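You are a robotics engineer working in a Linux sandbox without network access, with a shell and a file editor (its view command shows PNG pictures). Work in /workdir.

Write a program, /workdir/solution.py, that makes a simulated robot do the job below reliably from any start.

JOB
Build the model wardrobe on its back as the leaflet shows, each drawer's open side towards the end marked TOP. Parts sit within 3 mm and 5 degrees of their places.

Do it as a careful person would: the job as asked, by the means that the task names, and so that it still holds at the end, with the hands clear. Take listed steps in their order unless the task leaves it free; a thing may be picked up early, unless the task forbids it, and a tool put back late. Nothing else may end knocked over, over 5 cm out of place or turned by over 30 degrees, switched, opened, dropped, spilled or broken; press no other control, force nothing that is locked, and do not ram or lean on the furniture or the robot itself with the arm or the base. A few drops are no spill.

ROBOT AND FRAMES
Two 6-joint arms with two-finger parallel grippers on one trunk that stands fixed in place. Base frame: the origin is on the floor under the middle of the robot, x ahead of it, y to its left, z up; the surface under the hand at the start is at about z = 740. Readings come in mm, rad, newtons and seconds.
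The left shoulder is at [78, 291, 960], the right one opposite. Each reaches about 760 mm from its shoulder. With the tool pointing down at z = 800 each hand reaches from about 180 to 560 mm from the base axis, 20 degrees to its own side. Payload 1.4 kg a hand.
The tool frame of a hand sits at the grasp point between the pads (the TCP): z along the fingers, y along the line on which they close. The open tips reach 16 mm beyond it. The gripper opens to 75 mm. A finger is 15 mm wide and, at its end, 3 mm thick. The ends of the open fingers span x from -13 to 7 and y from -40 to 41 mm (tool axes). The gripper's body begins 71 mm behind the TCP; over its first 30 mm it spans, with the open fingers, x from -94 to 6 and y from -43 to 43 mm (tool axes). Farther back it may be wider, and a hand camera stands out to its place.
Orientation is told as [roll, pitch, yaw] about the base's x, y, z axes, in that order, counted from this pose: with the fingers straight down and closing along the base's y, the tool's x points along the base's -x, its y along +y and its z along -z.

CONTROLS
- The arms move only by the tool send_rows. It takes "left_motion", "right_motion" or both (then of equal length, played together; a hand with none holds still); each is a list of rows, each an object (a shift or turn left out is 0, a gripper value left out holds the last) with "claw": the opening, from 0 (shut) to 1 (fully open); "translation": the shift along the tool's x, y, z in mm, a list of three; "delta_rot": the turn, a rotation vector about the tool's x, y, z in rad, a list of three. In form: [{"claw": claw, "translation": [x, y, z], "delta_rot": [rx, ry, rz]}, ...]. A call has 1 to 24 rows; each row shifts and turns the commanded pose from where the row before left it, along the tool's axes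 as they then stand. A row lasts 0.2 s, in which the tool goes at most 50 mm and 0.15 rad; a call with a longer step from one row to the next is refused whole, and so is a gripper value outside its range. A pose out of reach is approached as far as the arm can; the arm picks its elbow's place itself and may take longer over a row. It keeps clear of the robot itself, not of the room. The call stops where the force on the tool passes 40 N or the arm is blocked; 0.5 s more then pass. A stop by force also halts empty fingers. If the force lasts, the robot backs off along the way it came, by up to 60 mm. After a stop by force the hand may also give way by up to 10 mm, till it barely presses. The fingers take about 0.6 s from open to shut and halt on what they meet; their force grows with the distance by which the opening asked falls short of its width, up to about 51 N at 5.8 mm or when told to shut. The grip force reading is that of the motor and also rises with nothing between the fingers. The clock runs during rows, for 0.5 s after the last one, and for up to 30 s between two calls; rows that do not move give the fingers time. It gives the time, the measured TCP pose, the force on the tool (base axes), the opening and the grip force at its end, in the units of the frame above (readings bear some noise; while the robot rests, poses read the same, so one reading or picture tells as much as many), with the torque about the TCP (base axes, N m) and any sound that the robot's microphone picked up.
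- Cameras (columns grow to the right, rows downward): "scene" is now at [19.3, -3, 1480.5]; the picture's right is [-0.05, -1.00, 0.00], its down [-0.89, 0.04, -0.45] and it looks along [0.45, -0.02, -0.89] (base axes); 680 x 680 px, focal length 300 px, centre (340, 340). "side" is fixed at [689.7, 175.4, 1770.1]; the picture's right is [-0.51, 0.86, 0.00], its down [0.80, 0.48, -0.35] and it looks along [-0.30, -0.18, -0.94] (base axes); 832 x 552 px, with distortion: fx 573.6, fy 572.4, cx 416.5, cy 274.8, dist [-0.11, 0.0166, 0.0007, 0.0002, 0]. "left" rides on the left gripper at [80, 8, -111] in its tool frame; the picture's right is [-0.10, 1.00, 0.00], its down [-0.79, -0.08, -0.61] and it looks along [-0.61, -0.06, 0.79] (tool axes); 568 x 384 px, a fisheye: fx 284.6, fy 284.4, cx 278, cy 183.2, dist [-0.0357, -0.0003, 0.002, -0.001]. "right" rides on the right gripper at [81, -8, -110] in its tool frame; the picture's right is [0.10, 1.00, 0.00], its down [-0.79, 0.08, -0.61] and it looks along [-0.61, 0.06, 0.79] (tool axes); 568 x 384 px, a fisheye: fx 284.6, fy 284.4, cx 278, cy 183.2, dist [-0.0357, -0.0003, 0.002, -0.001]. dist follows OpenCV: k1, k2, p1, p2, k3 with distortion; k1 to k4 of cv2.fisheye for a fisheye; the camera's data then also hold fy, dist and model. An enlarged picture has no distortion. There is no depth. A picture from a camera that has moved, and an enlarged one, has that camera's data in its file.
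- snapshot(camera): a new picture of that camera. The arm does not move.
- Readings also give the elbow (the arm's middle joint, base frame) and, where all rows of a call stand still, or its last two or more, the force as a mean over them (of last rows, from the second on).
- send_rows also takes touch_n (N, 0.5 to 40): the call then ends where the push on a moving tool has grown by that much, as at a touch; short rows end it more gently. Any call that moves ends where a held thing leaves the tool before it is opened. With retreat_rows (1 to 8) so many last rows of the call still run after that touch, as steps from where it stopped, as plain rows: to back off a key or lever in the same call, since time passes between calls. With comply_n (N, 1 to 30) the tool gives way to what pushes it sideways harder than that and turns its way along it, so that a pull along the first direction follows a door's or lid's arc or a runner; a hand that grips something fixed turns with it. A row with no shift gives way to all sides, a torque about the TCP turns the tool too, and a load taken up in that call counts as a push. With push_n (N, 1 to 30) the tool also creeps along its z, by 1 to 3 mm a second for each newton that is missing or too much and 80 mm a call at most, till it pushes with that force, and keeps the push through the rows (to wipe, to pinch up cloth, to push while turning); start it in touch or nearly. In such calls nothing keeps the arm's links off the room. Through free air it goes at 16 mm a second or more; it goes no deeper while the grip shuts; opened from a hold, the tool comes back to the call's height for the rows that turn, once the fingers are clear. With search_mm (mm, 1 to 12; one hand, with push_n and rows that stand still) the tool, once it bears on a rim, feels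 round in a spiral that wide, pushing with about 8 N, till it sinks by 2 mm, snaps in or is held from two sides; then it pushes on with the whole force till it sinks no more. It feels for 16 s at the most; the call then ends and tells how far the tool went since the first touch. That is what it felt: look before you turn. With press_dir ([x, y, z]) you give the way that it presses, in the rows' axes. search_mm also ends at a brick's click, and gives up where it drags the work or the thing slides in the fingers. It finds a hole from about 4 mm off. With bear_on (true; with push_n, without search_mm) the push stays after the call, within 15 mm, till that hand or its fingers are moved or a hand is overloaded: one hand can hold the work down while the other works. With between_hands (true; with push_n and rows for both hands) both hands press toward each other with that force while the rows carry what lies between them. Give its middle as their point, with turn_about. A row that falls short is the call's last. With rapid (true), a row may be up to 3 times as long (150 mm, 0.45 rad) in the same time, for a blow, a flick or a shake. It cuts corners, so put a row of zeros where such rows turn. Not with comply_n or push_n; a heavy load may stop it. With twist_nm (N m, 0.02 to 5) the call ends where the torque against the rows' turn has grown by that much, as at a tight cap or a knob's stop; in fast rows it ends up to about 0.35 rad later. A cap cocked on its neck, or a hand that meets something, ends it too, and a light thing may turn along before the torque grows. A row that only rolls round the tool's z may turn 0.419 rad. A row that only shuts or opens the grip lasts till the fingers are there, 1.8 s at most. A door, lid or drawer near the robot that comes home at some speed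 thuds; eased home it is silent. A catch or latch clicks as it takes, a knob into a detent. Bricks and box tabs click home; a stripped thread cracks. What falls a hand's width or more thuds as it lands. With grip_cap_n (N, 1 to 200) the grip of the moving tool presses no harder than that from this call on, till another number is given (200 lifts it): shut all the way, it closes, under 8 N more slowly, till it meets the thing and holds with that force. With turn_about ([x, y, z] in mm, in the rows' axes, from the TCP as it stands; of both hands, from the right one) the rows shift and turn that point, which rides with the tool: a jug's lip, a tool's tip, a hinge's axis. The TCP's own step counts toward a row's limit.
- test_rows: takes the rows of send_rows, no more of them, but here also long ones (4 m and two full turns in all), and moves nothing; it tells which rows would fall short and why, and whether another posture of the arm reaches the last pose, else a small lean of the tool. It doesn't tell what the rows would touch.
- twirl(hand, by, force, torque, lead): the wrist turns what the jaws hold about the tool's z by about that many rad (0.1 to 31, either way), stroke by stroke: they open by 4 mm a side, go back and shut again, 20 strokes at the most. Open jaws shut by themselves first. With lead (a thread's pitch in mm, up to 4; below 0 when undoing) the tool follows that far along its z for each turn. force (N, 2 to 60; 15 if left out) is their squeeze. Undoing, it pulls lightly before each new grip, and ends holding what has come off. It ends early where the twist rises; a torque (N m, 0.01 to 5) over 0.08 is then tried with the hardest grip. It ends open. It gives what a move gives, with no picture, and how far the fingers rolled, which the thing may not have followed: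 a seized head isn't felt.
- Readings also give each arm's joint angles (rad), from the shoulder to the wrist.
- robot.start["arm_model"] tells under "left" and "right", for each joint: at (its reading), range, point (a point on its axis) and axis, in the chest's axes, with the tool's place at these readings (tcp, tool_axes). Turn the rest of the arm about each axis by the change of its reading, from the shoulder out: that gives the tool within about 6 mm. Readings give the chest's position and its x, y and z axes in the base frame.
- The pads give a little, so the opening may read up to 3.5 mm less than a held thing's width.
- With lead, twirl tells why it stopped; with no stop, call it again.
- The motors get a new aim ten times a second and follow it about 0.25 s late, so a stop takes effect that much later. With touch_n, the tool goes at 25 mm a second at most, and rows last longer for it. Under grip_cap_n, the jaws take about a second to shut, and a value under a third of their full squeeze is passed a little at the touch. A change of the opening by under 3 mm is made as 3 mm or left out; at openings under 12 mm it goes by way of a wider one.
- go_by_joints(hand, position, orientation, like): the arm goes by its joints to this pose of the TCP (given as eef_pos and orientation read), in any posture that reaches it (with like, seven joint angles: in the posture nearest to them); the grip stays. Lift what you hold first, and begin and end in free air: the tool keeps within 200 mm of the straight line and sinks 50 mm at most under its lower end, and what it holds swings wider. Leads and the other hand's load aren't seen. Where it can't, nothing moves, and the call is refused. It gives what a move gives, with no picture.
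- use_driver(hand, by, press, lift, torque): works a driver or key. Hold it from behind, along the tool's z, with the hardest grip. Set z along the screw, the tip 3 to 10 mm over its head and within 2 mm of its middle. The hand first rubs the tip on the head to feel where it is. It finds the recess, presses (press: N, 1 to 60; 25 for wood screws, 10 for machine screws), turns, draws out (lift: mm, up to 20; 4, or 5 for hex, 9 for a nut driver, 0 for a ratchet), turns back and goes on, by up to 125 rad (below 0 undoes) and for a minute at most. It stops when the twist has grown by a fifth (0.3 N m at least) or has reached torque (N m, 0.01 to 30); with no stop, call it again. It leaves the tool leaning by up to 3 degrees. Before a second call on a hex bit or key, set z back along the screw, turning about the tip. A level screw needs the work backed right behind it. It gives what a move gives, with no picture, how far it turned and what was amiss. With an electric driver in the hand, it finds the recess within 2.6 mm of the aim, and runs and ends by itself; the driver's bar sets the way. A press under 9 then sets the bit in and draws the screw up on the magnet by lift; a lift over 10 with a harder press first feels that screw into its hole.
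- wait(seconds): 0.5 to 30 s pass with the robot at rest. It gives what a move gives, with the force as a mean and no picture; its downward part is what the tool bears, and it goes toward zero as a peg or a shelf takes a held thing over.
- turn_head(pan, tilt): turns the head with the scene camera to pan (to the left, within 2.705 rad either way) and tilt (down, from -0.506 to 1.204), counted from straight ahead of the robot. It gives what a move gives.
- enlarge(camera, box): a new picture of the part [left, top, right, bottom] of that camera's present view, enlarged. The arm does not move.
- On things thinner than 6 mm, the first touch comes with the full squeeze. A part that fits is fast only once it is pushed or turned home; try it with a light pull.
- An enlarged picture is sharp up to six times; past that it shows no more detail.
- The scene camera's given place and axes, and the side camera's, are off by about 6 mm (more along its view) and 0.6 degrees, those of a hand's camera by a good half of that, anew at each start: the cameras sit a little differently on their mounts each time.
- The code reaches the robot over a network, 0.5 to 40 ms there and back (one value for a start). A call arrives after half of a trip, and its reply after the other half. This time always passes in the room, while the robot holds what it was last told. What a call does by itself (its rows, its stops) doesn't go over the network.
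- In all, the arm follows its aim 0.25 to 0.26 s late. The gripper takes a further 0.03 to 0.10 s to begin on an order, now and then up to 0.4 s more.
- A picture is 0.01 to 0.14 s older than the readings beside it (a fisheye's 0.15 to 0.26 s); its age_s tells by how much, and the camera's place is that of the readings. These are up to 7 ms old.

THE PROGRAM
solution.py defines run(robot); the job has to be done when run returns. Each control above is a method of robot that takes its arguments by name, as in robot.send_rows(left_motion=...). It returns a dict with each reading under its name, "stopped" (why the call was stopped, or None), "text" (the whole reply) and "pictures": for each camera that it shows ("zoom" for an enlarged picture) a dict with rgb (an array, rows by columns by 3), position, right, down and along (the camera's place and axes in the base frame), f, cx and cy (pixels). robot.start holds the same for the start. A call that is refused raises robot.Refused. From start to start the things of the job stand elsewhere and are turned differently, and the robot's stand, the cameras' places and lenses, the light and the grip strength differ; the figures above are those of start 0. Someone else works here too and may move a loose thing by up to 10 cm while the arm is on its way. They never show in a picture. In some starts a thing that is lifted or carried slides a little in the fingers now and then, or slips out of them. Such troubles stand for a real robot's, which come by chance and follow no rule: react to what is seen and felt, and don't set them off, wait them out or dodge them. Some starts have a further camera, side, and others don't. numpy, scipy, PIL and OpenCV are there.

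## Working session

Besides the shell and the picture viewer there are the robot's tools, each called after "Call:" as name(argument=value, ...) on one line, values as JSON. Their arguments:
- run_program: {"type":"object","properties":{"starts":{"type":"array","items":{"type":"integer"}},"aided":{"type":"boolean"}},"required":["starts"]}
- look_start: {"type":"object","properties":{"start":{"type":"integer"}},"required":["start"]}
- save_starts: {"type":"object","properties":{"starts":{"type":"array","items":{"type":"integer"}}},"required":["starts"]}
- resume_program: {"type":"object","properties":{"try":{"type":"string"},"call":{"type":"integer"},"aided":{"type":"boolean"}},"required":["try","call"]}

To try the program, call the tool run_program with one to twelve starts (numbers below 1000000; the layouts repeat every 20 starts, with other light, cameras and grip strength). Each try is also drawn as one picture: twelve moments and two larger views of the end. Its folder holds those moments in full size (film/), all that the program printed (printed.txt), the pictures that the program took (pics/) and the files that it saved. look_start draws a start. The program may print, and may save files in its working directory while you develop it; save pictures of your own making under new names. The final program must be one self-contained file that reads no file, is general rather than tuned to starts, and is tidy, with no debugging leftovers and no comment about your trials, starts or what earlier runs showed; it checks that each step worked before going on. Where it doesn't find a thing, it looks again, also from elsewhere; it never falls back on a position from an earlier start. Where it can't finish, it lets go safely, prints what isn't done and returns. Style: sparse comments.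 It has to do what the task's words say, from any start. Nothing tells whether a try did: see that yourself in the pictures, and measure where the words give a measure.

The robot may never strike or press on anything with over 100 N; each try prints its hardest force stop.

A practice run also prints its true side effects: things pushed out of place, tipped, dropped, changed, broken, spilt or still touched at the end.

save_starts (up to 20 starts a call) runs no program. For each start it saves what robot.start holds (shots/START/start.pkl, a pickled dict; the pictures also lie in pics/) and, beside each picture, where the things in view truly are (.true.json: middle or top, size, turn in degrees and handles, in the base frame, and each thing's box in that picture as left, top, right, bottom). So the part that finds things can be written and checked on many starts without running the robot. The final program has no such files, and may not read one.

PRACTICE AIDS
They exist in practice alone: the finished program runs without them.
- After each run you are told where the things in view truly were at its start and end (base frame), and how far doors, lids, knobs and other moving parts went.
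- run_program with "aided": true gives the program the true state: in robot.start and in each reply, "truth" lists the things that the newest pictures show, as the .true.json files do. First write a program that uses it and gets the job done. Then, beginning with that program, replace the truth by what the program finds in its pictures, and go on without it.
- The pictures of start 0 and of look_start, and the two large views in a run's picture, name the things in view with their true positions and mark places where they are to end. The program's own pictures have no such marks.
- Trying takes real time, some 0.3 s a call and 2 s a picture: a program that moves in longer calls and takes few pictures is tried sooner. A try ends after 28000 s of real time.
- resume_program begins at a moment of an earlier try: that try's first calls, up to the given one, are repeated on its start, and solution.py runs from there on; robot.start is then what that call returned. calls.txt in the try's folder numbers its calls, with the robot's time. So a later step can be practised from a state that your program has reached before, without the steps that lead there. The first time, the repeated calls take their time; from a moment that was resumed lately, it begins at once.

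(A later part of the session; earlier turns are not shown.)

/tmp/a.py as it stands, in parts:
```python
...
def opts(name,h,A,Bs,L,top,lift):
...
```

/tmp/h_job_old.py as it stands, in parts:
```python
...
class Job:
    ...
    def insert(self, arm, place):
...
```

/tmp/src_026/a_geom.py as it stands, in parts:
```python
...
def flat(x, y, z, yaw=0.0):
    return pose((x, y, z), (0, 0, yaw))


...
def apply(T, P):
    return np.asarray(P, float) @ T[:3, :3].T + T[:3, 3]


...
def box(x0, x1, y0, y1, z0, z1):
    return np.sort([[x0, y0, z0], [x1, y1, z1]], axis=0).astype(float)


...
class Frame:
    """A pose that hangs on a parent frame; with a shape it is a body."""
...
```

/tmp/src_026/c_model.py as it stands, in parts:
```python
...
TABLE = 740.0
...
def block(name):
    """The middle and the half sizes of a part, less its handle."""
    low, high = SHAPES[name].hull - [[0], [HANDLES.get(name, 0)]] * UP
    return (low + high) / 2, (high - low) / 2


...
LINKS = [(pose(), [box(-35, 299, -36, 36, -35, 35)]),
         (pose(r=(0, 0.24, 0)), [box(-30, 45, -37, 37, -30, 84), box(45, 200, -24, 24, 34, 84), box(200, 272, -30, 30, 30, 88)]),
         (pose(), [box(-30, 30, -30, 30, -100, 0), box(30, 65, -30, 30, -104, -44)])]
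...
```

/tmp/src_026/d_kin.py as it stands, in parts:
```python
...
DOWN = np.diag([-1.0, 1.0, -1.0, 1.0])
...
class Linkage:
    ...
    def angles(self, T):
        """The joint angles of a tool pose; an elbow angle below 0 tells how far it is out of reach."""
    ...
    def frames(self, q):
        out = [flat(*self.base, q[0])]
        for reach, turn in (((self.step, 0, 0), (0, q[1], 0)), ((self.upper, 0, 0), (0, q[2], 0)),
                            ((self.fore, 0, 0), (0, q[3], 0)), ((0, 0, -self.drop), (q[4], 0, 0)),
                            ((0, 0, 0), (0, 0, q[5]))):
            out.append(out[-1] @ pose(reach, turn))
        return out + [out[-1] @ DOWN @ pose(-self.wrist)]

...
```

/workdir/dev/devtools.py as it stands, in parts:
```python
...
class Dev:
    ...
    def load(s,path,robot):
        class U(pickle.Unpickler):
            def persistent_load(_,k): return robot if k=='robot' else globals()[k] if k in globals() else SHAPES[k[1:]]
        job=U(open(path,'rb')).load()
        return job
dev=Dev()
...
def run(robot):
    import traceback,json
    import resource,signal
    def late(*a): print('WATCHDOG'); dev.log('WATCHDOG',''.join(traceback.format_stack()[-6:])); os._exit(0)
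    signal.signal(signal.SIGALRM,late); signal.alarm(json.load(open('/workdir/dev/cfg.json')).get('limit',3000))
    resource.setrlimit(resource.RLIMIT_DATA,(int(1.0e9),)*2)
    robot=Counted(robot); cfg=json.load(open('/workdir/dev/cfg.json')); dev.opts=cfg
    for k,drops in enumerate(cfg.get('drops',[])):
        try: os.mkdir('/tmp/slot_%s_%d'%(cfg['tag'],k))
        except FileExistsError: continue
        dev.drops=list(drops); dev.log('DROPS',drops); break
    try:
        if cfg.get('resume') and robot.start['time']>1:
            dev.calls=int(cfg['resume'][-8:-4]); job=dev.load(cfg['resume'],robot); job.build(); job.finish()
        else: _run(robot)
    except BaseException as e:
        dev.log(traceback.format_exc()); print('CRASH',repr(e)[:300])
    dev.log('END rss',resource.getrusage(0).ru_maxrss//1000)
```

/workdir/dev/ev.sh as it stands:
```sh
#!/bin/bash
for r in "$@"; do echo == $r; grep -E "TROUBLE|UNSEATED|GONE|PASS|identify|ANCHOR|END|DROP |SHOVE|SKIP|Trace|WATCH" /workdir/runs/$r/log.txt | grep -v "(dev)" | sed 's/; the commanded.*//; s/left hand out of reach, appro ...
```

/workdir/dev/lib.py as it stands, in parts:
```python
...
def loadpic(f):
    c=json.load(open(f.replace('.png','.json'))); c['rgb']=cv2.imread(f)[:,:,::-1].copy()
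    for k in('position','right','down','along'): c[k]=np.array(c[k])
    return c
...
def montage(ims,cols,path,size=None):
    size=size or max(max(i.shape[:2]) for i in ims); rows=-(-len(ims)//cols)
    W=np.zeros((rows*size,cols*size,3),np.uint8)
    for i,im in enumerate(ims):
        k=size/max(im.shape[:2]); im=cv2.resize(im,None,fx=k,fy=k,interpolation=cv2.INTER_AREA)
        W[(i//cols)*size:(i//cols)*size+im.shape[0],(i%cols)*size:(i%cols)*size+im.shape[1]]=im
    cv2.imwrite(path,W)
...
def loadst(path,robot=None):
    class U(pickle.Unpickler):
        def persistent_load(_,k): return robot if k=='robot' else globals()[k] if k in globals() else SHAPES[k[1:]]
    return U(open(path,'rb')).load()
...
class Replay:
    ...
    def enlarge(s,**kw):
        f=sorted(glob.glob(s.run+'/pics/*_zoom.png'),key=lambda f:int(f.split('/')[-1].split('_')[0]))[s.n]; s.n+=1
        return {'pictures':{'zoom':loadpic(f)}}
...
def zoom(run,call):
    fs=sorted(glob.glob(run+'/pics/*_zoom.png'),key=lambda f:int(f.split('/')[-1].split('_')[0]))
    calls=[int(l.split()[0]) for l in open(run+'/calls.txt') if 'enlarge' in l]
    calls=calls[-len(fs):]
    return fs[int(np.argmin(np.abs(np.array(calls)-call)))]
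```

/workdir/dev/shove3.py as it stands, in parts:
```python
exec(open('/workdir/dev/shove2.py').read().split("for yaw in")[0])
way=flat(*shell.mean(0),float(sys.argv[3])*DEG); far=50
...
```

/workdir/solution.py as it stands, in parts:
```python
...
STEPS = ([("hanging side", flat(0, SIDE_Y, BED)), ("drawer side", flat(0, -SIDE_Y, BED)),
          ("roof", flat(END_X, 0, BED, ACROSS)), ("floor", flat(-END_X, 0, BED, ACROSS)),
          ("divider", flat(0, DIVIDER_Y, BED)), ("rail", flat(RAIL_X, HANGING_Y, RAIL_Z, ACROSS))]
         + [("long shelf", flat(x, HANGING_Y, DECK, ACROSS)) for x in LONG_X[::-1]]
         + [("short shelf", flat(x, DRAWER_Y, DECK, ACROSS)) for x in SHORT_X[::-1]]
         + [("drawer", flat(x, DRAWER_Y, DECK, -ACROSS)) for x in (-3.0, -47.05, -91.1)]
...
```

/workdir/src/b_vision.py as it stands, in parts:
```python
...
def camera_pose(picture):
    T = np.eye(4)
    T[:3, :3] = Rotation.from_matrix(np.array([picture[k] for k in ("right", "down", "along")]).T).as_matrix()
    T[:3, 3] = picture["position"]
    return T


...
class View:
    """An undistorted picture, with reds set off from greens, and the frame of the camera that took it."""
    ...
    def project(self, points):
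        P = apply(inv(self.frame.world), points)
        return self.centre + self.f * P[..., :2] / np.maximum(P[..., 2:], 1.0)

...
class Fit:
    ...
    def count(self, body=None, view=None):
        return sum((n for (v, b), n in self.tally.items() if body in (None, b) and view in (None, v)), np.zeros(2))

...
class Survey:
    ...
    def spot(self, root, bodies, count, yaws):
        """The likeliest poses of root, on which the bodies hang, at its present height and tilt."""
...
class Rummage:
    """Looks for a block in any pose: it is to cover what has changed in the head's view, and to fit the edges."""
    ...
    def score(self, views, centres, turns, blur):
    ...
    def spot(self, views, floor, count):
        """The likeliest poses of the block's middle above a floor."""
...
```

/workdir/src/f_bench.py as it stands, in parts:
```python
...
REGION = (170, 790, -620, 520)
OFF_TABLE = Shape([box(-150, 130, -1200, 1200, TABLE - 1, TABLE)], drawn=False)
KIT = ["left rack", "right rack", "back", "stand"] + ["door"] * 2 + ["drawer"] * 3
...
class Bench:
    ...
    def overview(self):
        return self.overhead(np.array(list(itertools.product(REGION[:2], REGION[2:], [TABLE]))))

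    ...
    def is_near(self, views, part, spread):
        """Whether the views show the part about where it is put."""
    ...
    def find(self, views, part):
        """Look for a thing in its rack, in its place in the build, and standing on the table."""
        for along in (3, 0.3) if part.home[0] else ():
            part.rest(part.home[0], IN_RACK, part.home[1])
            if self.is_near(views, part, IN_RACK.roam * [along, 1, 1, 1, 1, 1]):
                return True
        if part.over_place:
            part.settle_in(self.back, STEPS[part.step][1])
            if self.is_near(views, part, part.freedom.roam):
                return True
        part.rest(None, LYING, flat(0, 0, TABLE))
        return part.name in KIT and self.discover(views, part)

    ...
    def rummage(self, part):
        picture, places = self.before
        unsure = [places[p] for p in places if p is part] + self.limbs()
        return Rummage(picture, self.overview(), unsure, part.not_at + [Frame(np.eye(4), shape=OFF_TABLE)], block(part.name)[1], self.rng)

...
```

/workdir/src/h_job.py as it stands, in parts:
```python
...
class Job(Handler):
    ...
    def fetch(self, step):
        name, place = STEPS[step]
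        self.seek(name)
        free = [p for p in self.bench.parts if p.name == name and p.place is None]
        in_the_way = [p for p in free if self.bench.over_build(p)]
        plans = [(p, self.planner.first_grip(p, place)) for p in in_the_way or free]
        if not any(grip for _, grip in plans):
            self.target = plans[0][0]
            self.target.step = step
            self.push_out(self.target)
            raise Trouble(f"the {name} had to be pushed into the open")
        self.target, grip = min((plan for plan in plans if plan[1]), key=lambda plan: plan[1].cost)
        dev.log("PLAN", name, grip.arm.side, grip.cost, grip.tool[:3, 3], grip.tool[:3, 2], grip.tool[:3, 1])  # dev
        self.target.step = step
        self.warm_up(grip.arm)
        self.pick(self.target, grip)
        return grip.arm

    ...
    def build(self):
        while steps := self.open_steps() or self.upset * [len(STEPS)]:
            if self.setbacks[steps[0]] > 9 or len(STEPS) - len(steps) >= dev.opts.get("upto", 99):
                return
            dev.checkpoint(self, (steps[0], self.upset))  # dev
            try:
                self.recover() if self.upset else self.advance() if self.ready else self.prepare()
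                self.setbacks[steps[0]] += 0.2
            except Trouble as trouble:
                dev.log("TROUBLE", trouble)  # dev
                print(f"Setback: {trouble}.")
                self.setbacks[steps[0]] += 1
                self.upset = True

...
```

View /tmp/a.png

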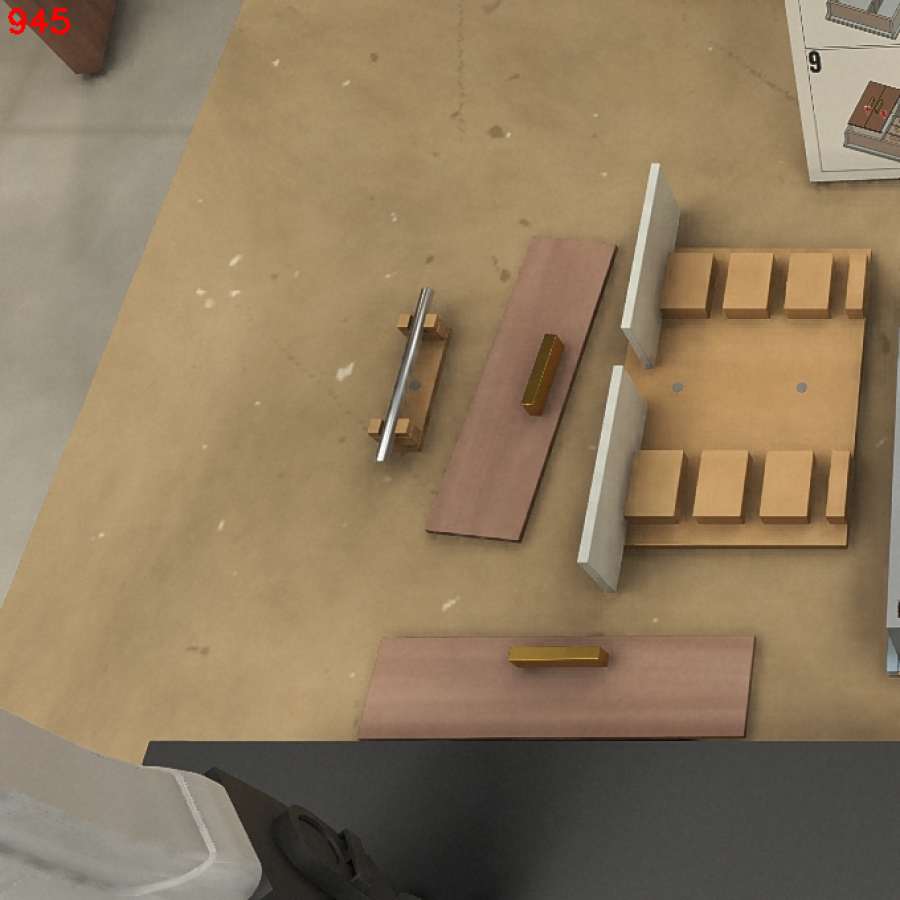

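```bash
cd /workdir; python3 - <<'EOF'
def sub(path, old, new):
    s=open(path).read(); assert s.count(old)==1,(path,s.count(old),old[:60]); open(path,'w').write(s.replace(old,new))
F='src/f_bench.py'
sub(F,'''        return Rummage(picture, self.overview(), unsure, part.not_at + [Frame(np.eye(4), shape=OFF_TABLE)], block(part.name)[1], self.rng)''',
'''        ruled_out = part.not_at + [self.plinth, Frame(np.eye(4), shape=OFF_TABLE)]
        return Rummage(picture, self.overview(), unsure, ruled_out, block(part.name)[1], self.rng)''')
sub(F,'box(-150, 130, -1200, 1200, TABLE - 1, TABLE)','box(-100, 175, -1200, 1200, TABLE - 1, TABLE)')
EOF
ls runs/026_start20/ck09*; awk '$1>=936 && $1<=953' runs/026_start20/calls.txt | tr '\n' ' '
cat > dev/rum2.py <<'EOF'
import sys; sys.path.insert(0,'/workdir/dev')
from lib import *
run='/workdir/runs/'+sys.argv[1]
job=loadst(run+'/ck%04d.pkl'%int(sys.argv[2])); bench=job.bench
part=job.target; part.not_at=[]
for a in bench.arms:
    T=flat(250, 520 if a.side=='left' else -560,1000)@DOWN; a.hand.local=T
    for link,(bend,_),F in zip(a.links,LINKS,a.linkage.frames(a.linkage.angles(T))[1:]): link.local=F@bend
pic=loadpic(zoom(run,int(sys.argv[3]))); bench.head.local=camera_pose(pic); v=View(pic,bench.eye)
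bench.overview=lambda:v
R=bench.rummage(part); out=R.spot([v],TABLE,3)
im=v.picture['rgb'][:,:,::-1].copy()
for k,T in enumerate(out):
    print(T[:3,3],T[:3,0],R.score([v],T[None,:3,3],T[None,:3,:3],0.6))
    for uv in v.project(apply(T,R.edges[0])): cv2.circle(im,tuple(uv.round().astype(int)),2,[(0,255,0),(0,0,255),(255,0,0)][k],-1)
cv2.imwrite('/tmp/a.png',cv2.resize(np.hstack([im,np.repeat((R.change*127+128).astype(np.uint8)[:,:,None],3,2)]),None,fx=.7,fy=.7,interpolation=cv2.INTER_AREA))
EOF
OMP_NUM_THREADS=1 timeout 200 python3 dev/rum2.py 026_start20 936 951
```

```text
runs/026_start20/ck0921.pkl
runs/026_start20/ck0936.pkl
runs/026_start20/ck0953.pkl
runs/026_start20/ck0967.pkl
runs/026_start20/ck0981.pkl
runs/026_start20/ck0995.pkl
936 997.9 s send_rows 937 999.0 s send_rows 938 1000.6 s send_rows 939 1004.3 s send_rows 940 1005.5 s send_rows 941 1008.9 s send_rows 942 1008.9 s enlarge 943 1009.2 s enlarge 944 1009.2 s enlarge 945 1009.3 s enlarge 946 1009.4 s enlarge 947 1009.4 s enlarge 948 1009.5 s enlarge 949 1010.7 s enlarge 950 1012.7 s enlarge 951 1014.7 s send_rows 952 1017.3 s send_rows 953 1018.1 s go_by_joints [ 54.09 331.05 806.14] [ 0.06  0.42 -0.9 ] [0.48]
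[ 62.84 335.67 797.77] [ 0.03  0.46 -0.89] [0.5]
[ 68.05 359.53 805.4 ] [ 0.1   0.44 -0.89] [0.48]
```

View /tmp/a.png

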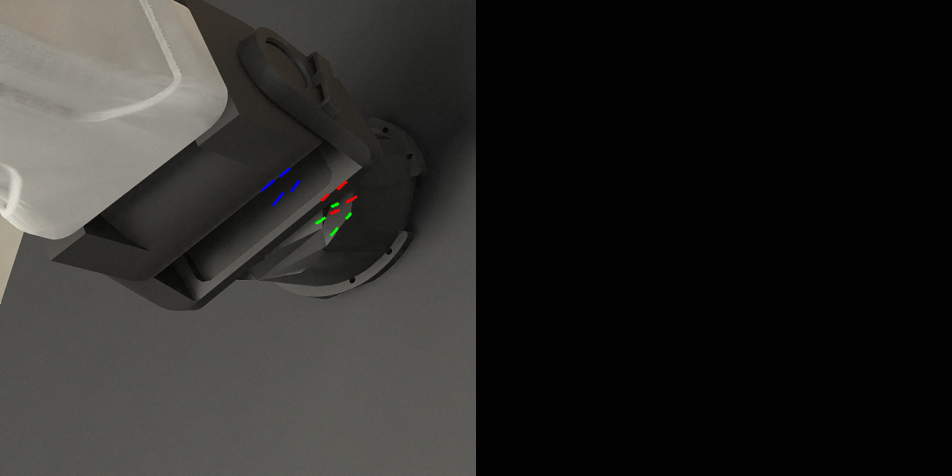

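```bash
cd /workdir; OMP_NUM_THREADS=1 timeout 200 python3 dev/rum2.py 026_start20 936 949
```

```text
[378.86 399.06 794.57] [ 0.32  0.48 -0.82] [0.9]
[394.71 399.31 794.39] [ 0.09  0.51 -0.86] [0.89]
[373.88 396.63 800.97] [ 0.34  0.47 -0.81] [0.9]
```

View /tmp/a.png

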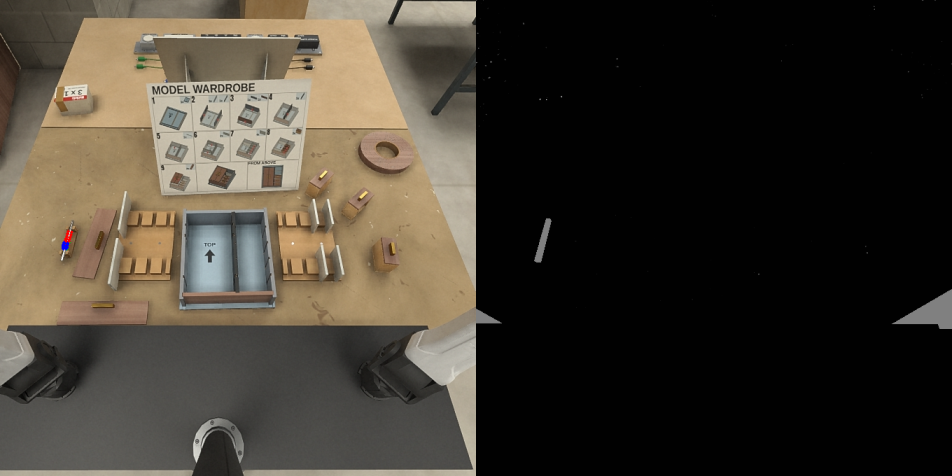

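```bash
cd /workdir; python3 - <<'EOF'
def sub(path, old, new):
    s=open(path).read(); assert s.count(old)==1,(path,s.count(old),old[:60]); open(path,'w').write(s.replace(old,new))
H='src/h_job.py'; F='src/f_bench.py'
sub(H,'''for p in in_the_way or free]''','''for p in [p for p in in_the_way if p.step == step] or in_the_way or free]''')
sub(H,''' or len(STEPS) - len(steps) >= dev.opts.get("upto", 99):''',''':''')
sub(F,'''            if self.is_near(views, part, part.freedom.roam):
                return True
''','''            if self.is_near(views, part, part.freedom.roam):
                return True
            part.over_place = False
''')
D='dev/devtools.py'
sub(D,"json.load(open('/workdir/dev/cfg.json')).get('limit',3000)","CFG.get('limit',3000)")
sub(D,"cfg=json.load(open('/workdir/dev/cfg.json'))","cfg=CFG")
EOF
cat > dev/build.sh <<'EOF'
#!/bin/bash
# usage: build.sh dev | final
cd /workdir
if [ "$1" = final ]; then cat src/*.py | grep -v '# dev$' > solution.py
else (cat src/*.py dev/devtools.py; echo "CFG=$(cat dev/cfg.json)") > solution.py; fi
python3 -c "import ast;ast.parse(open('/workdir/solution.py').read())" && wc -l solution.py
EOF
dev/build.sh final; grep -n "dev\b" solution.py; echo '{"limit":5000}' > dev/cfg.json; dev/build.sh dev; python3 dev/names.py; sed -n 1,17p src/a_geom.py; df -h /workdir | tail -1; du -sh runs
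```

```text
2501 solution.py
2645 solution.py
unused local corners in carve
unused local i in carve
unused local level in template
unused local lying in spot
unused local tool in jacobian
unused local lead in line
unused local first in follow
unused local last in follow
unused local ys in tiles
unused local top in has_handle
unused local y in has_handle
unused local length in holds
unused local width in holds
unused local tip in holds
unused local back in goals
unused local dip in goals
unused local back in rests
unused local yaws in rests
unused local goals in hand_over
unused local x in check_facing
unused local skew in check_facing
unused local levers in weights
unused local done in open_steps
unused local place in fetch
unused local json in run
unused globals ['DRAWER_Y']
unknown attrs []
unused methods ['__getattr__', 'beside', 'call', 'late', 'lookup', 'persistent_id', 'persistent_load', 'point']
unread attrs ['cut', 'job', 'last', 'n']
import collections
import contextlib
import functools
import itertools

import cv2
import numpy as np
from scipy import ndimage
from scipy.spatial import cKDTree
from scipy.spatial.transform import Rotation

DEG = np.pi / 180
UP = np.array([0.0, 0.0, 1.0])


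# ---------------------------------------------------------------- poses

/dev/vda        252G   14G   68G  17% /
12G	runs
```

Call:
run_program(starts=[89,41,45,47])

```text
start 89: the program ran to its end; ended at 2213 s after 1819 calls; force stops 0; side effects: none; picture: runs/027_start89/film.png
truly, at the start (base frame, mm): grooved back panel middle [490.0, -23.0, 747.0], turned 174.0 degrees; hanging bay side middle [463.0, 145.0, 782.0], turned -90.0 degrees; drawer bay side middle [463.0, -225.0, 782.0], turned -90.0 degrees; model floor board middle [463.0, 185.0, 782.0], turned -90.0 degrees; model roof board middle [463.0, 225.0, 782.0], turned -90.0 degrees; model divider middle [463.0, -185.0, 782.0], turned -90.0 degrees; model clothes rail middle [465.0, 414.0, 762.0], turned -90.0 degrees; long model shelf middle [387.0, 265.0, 774.0], turned -90.0 degrees; long model shelf middle [539.0, 265.0, 774.0], turned -90.0 degrees; short model shelf middle [390.0, -265.0, 774.0], turned -90.0 degrees; short model shelf middle [536.0, -265.0, 774.0], turned -90.0 degrees; short model shelf middle [390.0, -305.0, 774.0], turned -90.0 degrees; short model shelf middle [536.0, -305.0, 774.0], turned -90.0 degrees; model drawer insert middle [272.0, -358.0, 776.0], turned -99.0 degrees; model drawer insert middle [492.0, -402.0, 776.0], turned -78.0 degrees; model drawer insert middle [628.0, -310.0, 776.0], turned -109.0 degrees
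truly, at the end (base frame, mm): grooved back panel middle [357.0, -22.0, 747.0], turned 174.0 degrees; hanging bay side middle [464.0, -34.0, 782.0], turned 174.0 degrees; drawer bay side middle [250.0, -10.0, 782.0], turned 174.0 degrees; model floor board middle [370.0, 92.0, 782.0], turned -96.0 degrees; model roof board middle [345.0, -136.0, 782.0], turned -96.0 degrees; model divider middle [335.0, -19.0, 782.0], turned 174.0 degrees; model clothes rail middle [395.0, -69.0, 788.0], turned -97.0 degrees; long model shelf middle [392.0, -101.0, 781.0], turned -96.0 degrees; long model shelf middle [407.0, 43.0, 781.0], turned -96.0 degrees; short model shelf middle [286.0, -80.0, 781.0], turned -96.0 degrees; short model shelf middle [300.0, 54.0, 781.0], turned -96.0 degrees; short model shelf middle [291.0, -34.0, 781.0], turned -96.0 degrees; short model shelf middle [295.0, 10.0, 781.0], turned -96.0 degrees; model drawer insert middle [294.0, -13.0, 791.0], turned 174.0 degrees; model drawer insert middle [298.0, 31.0, 791.0], turned 174.0 degrees; model drawer insert middle [303.0, 75.0, 791.0], turned 174.0 degrees
Setback: the short shelf has come out of its slot.
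Setback: the short shelf has come out of its slot.
Setback: the short shelf has come out of its slot.
Setback: the short shelf has come out of its slot.
Setback: the short shelf has come out of its slot.
Setback: the short shelf has come out of its slot.
Setback: the short shelf doesn't find its slot.
The wardrobe is built.

start 41: the program ran to its end; ended at 1377 s after 1143 calls; force stops 0; side effects: none; picture: runs/027_start41/film.png
truly, at the start (base frame, mm): grooved back panel middle [439.0, -18.0, 747.0], turned -93.0 degrees; hanging bay side middle [463.0, 145.0, 782.0], turned -90.0 degrees; drawer bay side middle [463.0, -225.0, 782.0], turned -90.0 degrees; model floor board middle [463.0, 185.0, 782.0], turned -90.0 degrees; model roof board middle [463.0, 225.0, 782.0], turned -90.0 degrees; model divider middle [463.0, -185.0, 782.0], turned -90.0 degrees; model clothes rail middle [465.0, 414.0, 762.0], turned -90.0 degrees; long model shelf middle [387.0, 265.0, 774.0], turned -90.0 degrees; long model shelf middle [539.0, 265.0, 774.0], turned -90.0 degrees; short model shelf middle [390.0, -265.0, 774.0], turned -90.0 degrees; short model shelf middle [536.0, -265.0, 774.0], turned -90.0 degrees; short model shelf middle [390.0, -305.0, 774.0], turned -90.0 degrees; short model shelf middle [536.0, -305.0, 774.0], turned -90.0 degrees; model drawer insert middle [328.0, -390.0, 776.0], turned -14.0 degrees; model drawer insert middle [297.0, -496.0, 776.0], turned -133.0 degrees; model drawer insert middle [621.0, -510.0, 776.0], turned 111.0 degrees
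truly, at the end (base frame, mm): grooved back panel middle [365.0, -21.0, 747.0], turned -93.0 degrees; hanging bay side middle [371.0, 86.0, 782.0], turned -93.0 degrees; drawer bay side middle [359.0, -129.0, 782.0], turned -93.0 degrees; model floor board middle [251.0, -15.0, 782.0], turned -3.0 degrees; model roof board middle [480.0, -27.0, 782.0], turned -3.0 degrees; model divider middle [364.0, -43.0, 782.0], turned -93.0 degrees; model clothes rail middle [410.0, 19.0, 788.0], turned 177.0 degrees; long model shelf middle [442.0, 18.0, 781.0], turned 177.0 degrees; long model shelf middle [297.0, 25.0, 781.0], turned 177.0 degrees; short model shelf middle [427.0, -89.0, 781.0], turned -3.0 degrees; short model shelf middle [293.0, -82.0, 781.0], turned -3.0 degrees; short model shelf middle [381.0, -87.0, 781.0], turned -3.0 degrees; short model shelf middle [336.0, -84.0, 781.0], turned -3.0 degrees; model drawer insert middle [314.0, -83.0, 791.0], turned -93.0 degrees; model drawer insert middle [358.0, -85.0, 791.0], turned -93.0 degrees; model drawer insert middle [271.0, -80.0, 791.0], turned -93.0 degrees
The wardrobe is built.

start 45: the program ran to its end; ended at 1822 s after 1445 calls; force stops 0; side effects: none; picture: runs/027_start45/film.png
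truly, at the start (base frame, mm): grooved back panel middle [396.0, -29.0, 747.0], turned -89.0 degrees; hanging bay side middle [463.0, 145.0, 782.0], turned -90.0 degrees; drawer bay side middle [463.0, -225.0, 782.0], turned -90.0 degrees; model floor board middle [463.0, 185.0, 782.0], turned -90.0 degrees; model roof board middle [463.0, 225.0, 782.0], turned -90.0 degrees; model divider middle [463.0, -185.0, 782.0], turned -90.0 degrees; model clothes rail middle [465.0, 414.0, 762.0], turned -90.0 degrees; long model shelf middle [387.0, 265.0, 774.0], turned -90.0 degrees; long model shelf middle [539.0, 265.0, 774.0], turned -90.0 degrees; short model shelf middle [390.0, -265.0, 774.0], turned -90.0 degrees; short model shelf middle [536.0, -265.0, 774.0], turned -90.0 degrees; short model shelf middle [390.0, -305.0, 774.0], turned -90.0 degrees; short model shelf middle [536.0, -305.0, 774.0], turned -90.0 degrees; model drawer insert middle [341.0, -535.0, 776.0], turned -76.0 degrees; model drawer insert middle [527.0, -534.0, 776.0], turned 89.0 degrees; model drawer insert middle [646.0, -450.0, 776.0], turned -45.0 degrees
truly, at the end (base frame, mm): grooved back panel middle [355.0, -27.0, 747.0], turned -91.0 degrees; hanging bay side middle [356.0, 80.0, 782.0], turned -91.0 degrees; drawer bay side middle [354.0, -135.0, 782.0], turned -91.0 degrees; model floor board middle [240.0, -26.0, 782.0], turned -1.0 degrees; model roof board middle [470.0, -29.0, 782.0], turned -1.0 degrees; model divider middle [355.0, -50.0, 782.0], turned -91.0 degrees; model clothes rail middle [398.0, 15.0, 788.0], turned 179.0 degrees; long model shelf middle [431.0, 15.0, 781.0], turned 179.0 degrees; long model shelf middle [285.0, 16.0, 781.0], turned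 179.0 degrees; short model shelf middle [419.0, -93.0, 781.0], turned -1.0 degrees; short model shelf middle [329.0, -92.0, 781.0], turned -1.0 degrees; short model shelf middle [285.0, -91.0, 781.0], turned -1.0 degrees; short model shelf middle [373.0, -92.0, 781.0], turned -1.0 degrees; model drawer insert middle [351.0, -92.0, 791.0], turned -91.0 degrees; model drawer insert middle [306.0, -91.0, 791.0], turned -91.0 degrees; model drawer insert middle [263.0, -91.0, 791.0], turned -91.0 degrees
Setback: the left arm stopped in row 8 (left hand): the held thing left the tool; the commanded pose is now the measured one.
Setback: the hanging side leans.
Setback: the right arm stopped in row 12 (right hand): the held thing left the tool; the commanded pose is now the measured one.
The wardrobe is built.

start 47: the program ran to its end; ended at 1539 s after 1310 calls; force stops 0; side effects: none; picture: runs/027_start47/film.png
truly, at the start (base frame, mm): grooved back panel middle [404.0, -13.0, 747.0], turned -93.0 degrees; hanging bay side middle [413.0, 145.0, 782.0], turned -90.0 degrees; drawer bay side middle [413.0, -225.0, 782.0], turned -90.0 degrees; model floor board middle [413.0, 185.0, 782.0], turned -90.0 degrees; model roof board middle [413.0, 225.0, 782.0], turned -90.0 degrees; model divider middle [413.0, -185.0, 782.0], turned -90.0 degrees; model clothes rail middle [415.0, 414.0, 762.0], turned -90.0 degrees; long model shelf middle [337.0, 265.0, 774.0], turned -90.0 degrees; long model shelf middle [489.0, 265.0, 774.0], turned -90.0 degrees; short model shelf middle [340.0, -265.0, 774.0], turned -90.0 degrees; short model shelf middle [486.0, -265.0, 774.0], turned -90.0 degrees; short model shelf middle [340.0, -305.0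, 774.0], turned -90.0 degrees; short model shelf middle [486.0, -305.0, 774.0], turned -90.0 degrees; model drawer insert middle [494.0, -523.0, 776.0], turned 65.0 degrees; model drawer insert middle [383.0, -366.0, 776.0], turned 53.0 degrees; model drawer insert middle [627.0, -317.0, 776.0], turned -59.0 degrees
truly, at the end (base frame, mm): grooved back panel middle [367.0, -21.0, 747.0], turned -93.0 degrees; hanging bay side middle [372.0, 86.0, 782.0], turned -93.0 degrees; drawer bay side middle [361.0, -129.0, 782.0], turned -93.0 degrees; model floor board middle [252.0, -15.0, 782.0], turned -3.0 degrees; model roof board middle [481.0, -27.0, 782.0], turned -3.0 degrees; model divider middle [366.0, -43.0, 782.0], turned -93.0 degrees; model clothes rail middle [412.0, 19.0, 788.0], turned 177.0 degrees; long model shelf middle [299.0, 25.0, 781.0], turned 177.0 degrees; long model shelf middle [444.0, 18.0, 781.0], turned 177.0 degrees; short model shelf middle [428.0, -89.0, 781.0], turned -3.0 degrees; short model shelf middle [338.0, -85.0, 781.0], turned -3.0 degrees; short model shelf middle [382.0, -87.0, 781.0], turned -3.0 degrees; short model shelf middle [294.0, -82.0, 781.0], turned -3.0 degrees; model drawer insert middle [316.0, -83.0, 791.0], turned -93.0 degrees; model drawer insert middle [360.0, -86.0, 791.0], turned -93.0 degrees; model drawer insert middle [272.0, -81.0, 791.0], turned -93.0 degrees
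The wardrobe is built.
```

```bash
cd /workdir; W=120 dev/ev.sh 027_start89 027_start45 027_start41 027_start47; cat > dev/ends.py <<'EOF'
import sys; sys.path.insert(0,'/workdir/dev')
from lib import *
ims=[]
for r in sys.argv[1:]:
    run='/workdir/runs/'+r
    fs=sorted(glob.glob(run+'/pics/*_zoom.png'),key=lambda f:int(f.split('/')[-1].split('_')[0]))
    im=cv2.imread(fs[-2]); cv2.putText(im,r,(5,24),0,.8,(0,0,255),2); ims.append(im)
montage(ims,4,'/tmp/a.png',420)
EOF
python3 dev/ends.py 027_start89 027_start41 027_start45 027_start47; grep -h "settle door" runs/027*/log.txt | cut -c14-120
```

```text
== 027_start89
 41 31 ANCHOR False [ 2. 0. -0.4 -0. -0.01 0. ] ["row 1 (row 1: the arm would meet the robot's body; short by 3.0 mm and
 61 32 ANCHOR False [ 1.7 -0.6 -0.4 -0.01 -0.01 0. ] ["row 1 (row 1: the arm would meet the robot's body; short by 3.0 m
 606 88 UNSEATED long shelf [-0.14 0.12 2.43 0.23 0.47 -0.24]
 845 117 TROUBLE the short shelf has come out of its slot
 884 122 TROUBLE the short shelf has come out of its slot
 926 127 TROUBLE the short shelf has come out of its slot
 963 132 TROUBLE the short shelf has come out of its slot
1000 1381 TROUBLE the short shelf has come out of its slot
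1055 1464 TROUBLE the short shelf has come out of its slot
1231 1699 TROUBLE the short shelf doesn't find its slot
1819 2432 END rss 265
== 027_start45
 183 46 TROUBLE the left arm stopped in row 8 (left hand): the held thing left the tool
 201 59 identify roof 0.99/70 1.00/49 [433.78 128.01 742.98 41.43 -0.2 -0.4 ]
 345 87 TROUBLE the hanging side leans
 851 153 TROUBLE the right arm stopped in row 12 (right hand): the held thing left the tool
 869 163 identify short shelf 0.97/66 1.00/37 [ 268.77 -242.35 740.53 -0.02 0.03 -174.82]
1445 1885 END rss 266
== 027_start41
1143 1498 END rss 265
== 027_start47
1310 1628 END rss 265
 settle door [  0.99 110.  ] [ 0.17  0.52 -0.19  0.01  0.03  0.08]
 settle door [  1. 122.] [-0.41 -0.7  -0.18  0.2   0.06  0.06]
 settle door [  0.99 109.  ] [-0.02  0.9  -0.27  0.14 -0.1  -0.03]
 settle door [  1. 109.] [ 0.03 -1.42 -0.32  0.66  0.02 -0.06]
 settle door [  0.99 121.  ] [ 0.5   0.49 -0.22 -0.15  0.13 -0.02]
 settle door [ 1. 82.] [ 0.25  0.19  0.21 -0.23  0.04  0.27]
 settle door [  1. 133.] [-1.11 -0.39  0.37  0.22 -0.04 -0.13]
 settle door [  0.98 138.  ] [ 1.05 -0.98  0.17 -0.48 -0.05 -0.03]
```

View /tmp/a.png

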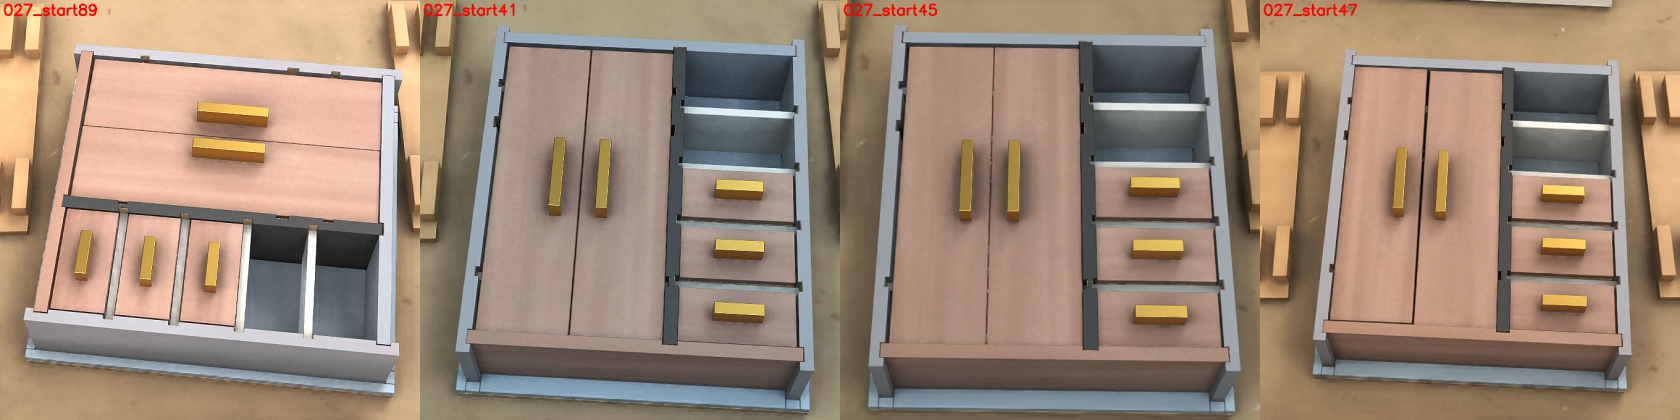

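```bash
cd /workdir; awk '$1>=795 && $1<=1235' runs/027_start89/log.txt | grep  "line up\|work in\|wipe\|PLAN\|TROUBLE\|settle" | cut -c1-5,14-150 | sed 's/  */ /g' | awk 'NR<=22 || (NR>=52 && NR<=110)'
```

```text
 799 wipe -1 -0.5 [ 2.25 0.15 -4.56 -0.97 -10.9 11.33] [-0.88 -0.43 0.12 0.37] [-0.8 0.9 -0.5]
 803 wipe -1 -2.5 [ 2.8 0.04 -7.29 -0.63 -11.38 9.19] [-0.93 -0.41 0.1 0.36] [-0.1 -0.1 -0.1]
 812 line up [-2. -6. 5.] [ 1.9 0.57 -5.43 -0.22 -1.05 7.02] [-1.01 -0.39 0.15 0.4 ] [-1.4 0.4 -0.8]
 821 line up [-2. -6. 5.] [ 2.05 0.57 -5.94 -0.16 -1.4 6.75] [-1.06 -0.29 0.15 0.41] [-2.2 0. 0.3]
 830 line up [-2. -6. 5.] [ 2.01 0.53 -6.13 -0.27 -1.64 6.91] [-1.08 -0.17 0.13 0.44] [0. 0.9 1.2]
 839 line up [-2. -6. 5.] [ 2.06 0.51 -6.3 -0.29 -1.66 6.97] [-1.11 -0.07 0.14 0.47] [-1.4 0.4 1.1]
 842 work in [-2. -8. -5.] [-0. -0.] [ 1.57 0.41 -7.68 0.18 0.31 -3.08] [-1.12 -0.15 0.14 0.48] [-0.7 0.4 -0.7]
 845 TROUBLE the short shelf has come out of its slot
 860 line up [ 7 6 21] [ 7.14 1.75 7.12 4.58 -9.07 21.38] [-0.5 -0.09 0.14 0.4 ] [ 0.3 -0.8 0.1]
 863 line up [ 7 -6 9] [ 9.2 2.84 -6.78 6.41 -8.22 8.52] [-0.52 -0.17 0.14 0.45] [-1.2 -0.9 0.8]
 868 wipe -1 -0.5 [ 2.79 0.17 -6.93 -0.8 -11.61 8.99] [-1.19 -0.32 0.08 0.52] [-0.1 1.3 -0.3]
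 872 wipe -1 -2.5 [ 2.79 0.01 -6.45 -0.83 -11.29 10.41] [-1.07 -0.36 0.1 0.42] [-0.1 0.5 -0.2]
 878 line up [-2. -6. 5.] [ 1.82 0.58 -5.26 -0.38 -0.29 6.81] [-1.17 -0.35 0.12 0.49] [-0.1 -0.8 0.9]
 881 work in [-2. -8. -5.] [-0. -0.] [ 1.64 0.43 -9.07 0.25 0.09 -4.84] [-1.15 -0.39 0.12 0.46] [ 1.6 -0.6 0.5]
 884 TROUBLE the short shelf has come out of its slot
 898 line up [ 7 6 21] [ 8.71 1.66 6.64 5.9 -9.27 21.44] [-0.49 -0.36 0.31 0.4 ] [-0.7 0.1 0.7]
 901 line up [ 7 -6 9] [ 7.61 3.19 -6.74 4.81 -8.1 8.07] [-0.48 -0.43 0.28 0.41] [ 0.6 -0.6 0.4]
 906 wipe -1 -0.5 [ 2.46 0.02 -5.36 -1.04 -11.25 10.58] [-1.13 -0.34 0.1 0.38] [0.4 1.3 0.6]
 910 wipe -1 -2.5 [ 2.51 0.08 -5.82 -1.03 -11.65 10.27] [-1.14 -0.41 0.07 0.52] [0.1 0.7 0.3]
 920 line up [-2. -6. 5.] [ 1.92 0.58 -5.77 -0.35 -0.45 6.8 ] [-1.16 -0.36 0.13 0.48] [0.6 2.5 0.4]
 923 work in [-2. -8. -5.] [-0. -0.] [ 1.54 0.58 -7.28 0.1 0.09 -3.02] [-1.19 -0.4 0.14 0.49] [0.3 0.1 0.3]
 926 TROUBLE the short shelf has come out of its slot
1112 line up [ 7 -6 9] [ 5.51 -0.2 -6. 2.39 -10.18 9.26] [-0.69 0.56 0.33 0.29] [-0.7 2.2 -0.2]
1121 line up [ 7 -6 9] [ 5.5 -0.23 -6.07 2.42 -10.36 9.23] [-0.52 0.55 0.43 0.34] [1.8 1.3 0.8]
1130 line up [ 7 -6 9] [ 6.4 -0.22 -6.24 3.27 -9.99 9.46] [-0.48 0.55 0.47 0.2 ] [-0.6 1.5 -0.8]
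1135 wipe -1 -0.5 [ 3.96 0.02 -6.14 0.69 -10.88 8.38] [-1.09 0.54 0.1 0.31] [0.9 1.7 0.1]
1139 wipe -1 -2.5 [ 3.94 -0.06 -6.68 0.39 -10.83 9.32] [-1.04 0.58 0.16 0.31] [-0.3 2. -0.7]
1149 line up [ 7 -6 9] [ 3.7 -0.04 -5.48 1.16 -10.87 8.43] [-0.5 0.57 0.07 0.32] [ 0. 2.2 -0.1]
1158 line up [ 7 -6 9] [ 4.46 -0.03 -5.4 1.94 -10.56 8.84] [-0.46 0.59 0.07 0.27] [0.9 1.9 0. ]
1167 line up [ 7 -6 9] [ 5. -0.03 -5.34 2.47 -10.58 9.14] [-0.44 0.54 0.06 0.27] [ 0.9 1.7 -0.1]
1176 line up [ 7 -6 9] [ 5.38 0.01 -5.62 2.86 -10.57 9.04] [-0.37 0.57 0.08 0.28] [ 0.5 1.7 -0.5]
1181 wipe -1 -0.5 [ 3.89 0.04 -6.89 0.39 -10.85 8.97] [-1.09 0.57 0.06 0.3 ] [-0.3 1.9 -0.9]
1185 wipe -1 -2.5 [ 4.03 0. -6.61 0.3 -10.93 9.97] [-1.13 0.56 0.11 0.23] [-1. 1.4 -0.1]
1195 line up [ 7 -6 9] [ 3.85 -0.1 -5.74 1.3 -11.01 8.87] [-0.4 0.56 0.05 0.29] [-0.4 1.6 -0.7]
1204 line up [ 7 -6 9] [ 4.8 -0.07 -5.93 2.25 -10.91 8.89] [-0.4 0.57 0.02 0.29] [ 1.5 2.2 -0.1]
1213 line up [ 7 -6 9] [ 5.31 -0.02 -5.62 2.72 -10.71 9.37] [-0.38 0.55 0.07 0.26] [ 0.6 1.6 -0.8]
1222 line up [ 7 -6 9] [ 9.61 8.94 -5.79 6.81 -2.02 10.1 ] [-0.39 0.55 0.05 0.26] [0. 0.6 0. ]
1227 wipe -1 -0.5 [ 6.42 4.13 -6.42 2.76 -7.19 10.4 ] [-1.01 0.57 0.03 0.12] [-0.9 0.9 -0.7]
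1231 wipe -1 -2.5 [ 5.92 0.78 -6.67 2.25 -10.2 10.48] [-1.02 0.56 0. 0.18] [-0.4 0.9 0.4]
1231 TROUBLE the short shelf doesn't find its slot
```

```bash
cd /workdir; awk '$1>=836 && $1<=846' runs/027_start89/log.txt | cut -c1-5,14-190 | sed 's/  */ /g'; awk '$1>=1020 && $1<=1100' runs/027_start89/log.txt | grep  "line up\|work in\|wipe\|PLAN\|TROUBLE\|settle\|down" | cut -c1-5,14-150 | sed 's/  */ /g'; python3 - <<'EOF'
import cv2,numpy as np
a=[cv2.imread('/workdir/runs/027_start89/o%04d.jpg'%n) for n in (842,845)]
cv2.imwrite('/tmp/a.png',np.vstack(a))
EOF
```

```text
 839 obs top 0.94/1182 own 0.95/1035 held 1.00/30 dh [-0.2 0.2 0.2 0.1 -0.1 -0. ] [-0. -0. 0. -0. 0. 0.] motor [-1.3 -0.3 0.6 0.8 1.6 -1.7]
 839 line up [-2. -6. 5.] [ 2.06 0.51 -6.3 -0.29 -1.66 6.97] [-1.11 -0.07 0.14 0.47] [-1.4 0.4 1.1]
 842 obs top 0.93/1057 own 0.92/1066 held 1.00/23 dh [ 1.2 -1.5 -0.8 -0.1 0.1 -0.2] [-0.1 -0.1 0.1 -0.2 0.1 0.1] motor [-2.7 1.3 1.8 0.4 1. 0.1]
 842 work in [-2. -8. -5.] [-0. -0.] [ 1.57 0.41 -7.68 0.18 0.31 -3.08] [-1.12 -0.15 0.14 0.48] [-0.7 0.4 -0.7]
 845 improve hanging side 1650.0 1623.0 [-0.05 0.11 -0.23 -0. 0. 0.02]
 845 obs top 0.92/986 own 0.93/809 held 0.90/9 dh [-0.1 0.2 0.5 -0.1 -0.1 -0.1] [ 0.1 0.1 -0.1 0.1 0. -0.2] motor [-2.4 0.2 5.4 -0.2 1.1 0. ]
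 845 down -60.9 [ 2.83 0.39 -55.91 1.57 0.02 -54.55] [-1.06 -0.3 0.2 0.32] [-0.8 -0.8 4.3]
 845 TROUBLE the short shelf has come out of its slot
 845 CHECKPOINT [9 1]
1023 wipe -1 -0.5 [ 2.62 0.06 -6.85 -0.83 -11.17 8.7 ] [-1.18 -0.47 0.1 0.33] [0. 0.3 0.1]
1027 wipe -1 -2.5 [ 2.74 0.29 -6.98 -0.88 -10.45 9.87] [-1.13 -0.47 0.11 0.31] [ 0.2 0.8 -0.3]
1036 line up [-2. -6. 5.] [ 1.79 0.58 -4.98 -0.39 -0.72 6.95] [-1.17 -0.49 0.13 0.33] [-0.8 -0.5 1.4]
1040 line up [-2. -6. 5.] [ 2.1 0.58 -6.91 -0.11 -0.63 5.22] [-1.15 -0.42 0.16 0.35] [-0.9 -0.3 0.4]
1049 line up [-2. -6. 5.] [ 2.2 0.64 -7.36 -0.05 -0.58 4.96] [-1.17 -0.42 0.14 0.31] [-0.2 0.4 0.3]
1052 work in [-2. -8. -5.] [-0. -0.] [ 1.52 0.31 -7.18 0.11 0.45 -3.09] [-1.16 -0.41 0.14 0.39] [-0.1 1.1 0.2]
1055 down -60.9 [ 2.68 0.34 -55.86 1.5 0.39 -54.8 ] [-1.07 -0.58 0.1 0.4 ] [-0.8 -1.2 4.9]
1055 TROUBLE the short shelf has come out of its slot
1069 line up [ 7 6 21] [ 9.52 2.08 7.22 6.85 -8.99 21.94] [-0.57 -0.39 0.09 0.36] [-0.1 0. -0.1]
1079 line up [ 7 -6 9] [ 8.44 2.73 -4.34 4.96 -9.38 12.27] [-0.53 -0.39 0.43 0.38] [-0.2 -1.6 4. ]
1088 line up [ 7 -6 9] [ 9.49 2.68 -4.82 6.03 -9.21 10.98] [-0.55 -0.37 0.58 0.38] [ 0.3 -0.2 5.1]
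1093 wipe -1 -0.5 [ 8.09 1.84 -5.88 4.56 -9.41 10.19] [-1.18 -0.43 0.07 0.41] [-0.7 1.1 0.2]
1097 wipe -1 -2.5 [ 6.07 -0.21 -7.59 2.38 -11.02 9.78] [-1.13 -0.5 0.06 0.4 ] [-0.1 1.2 0.6]
```

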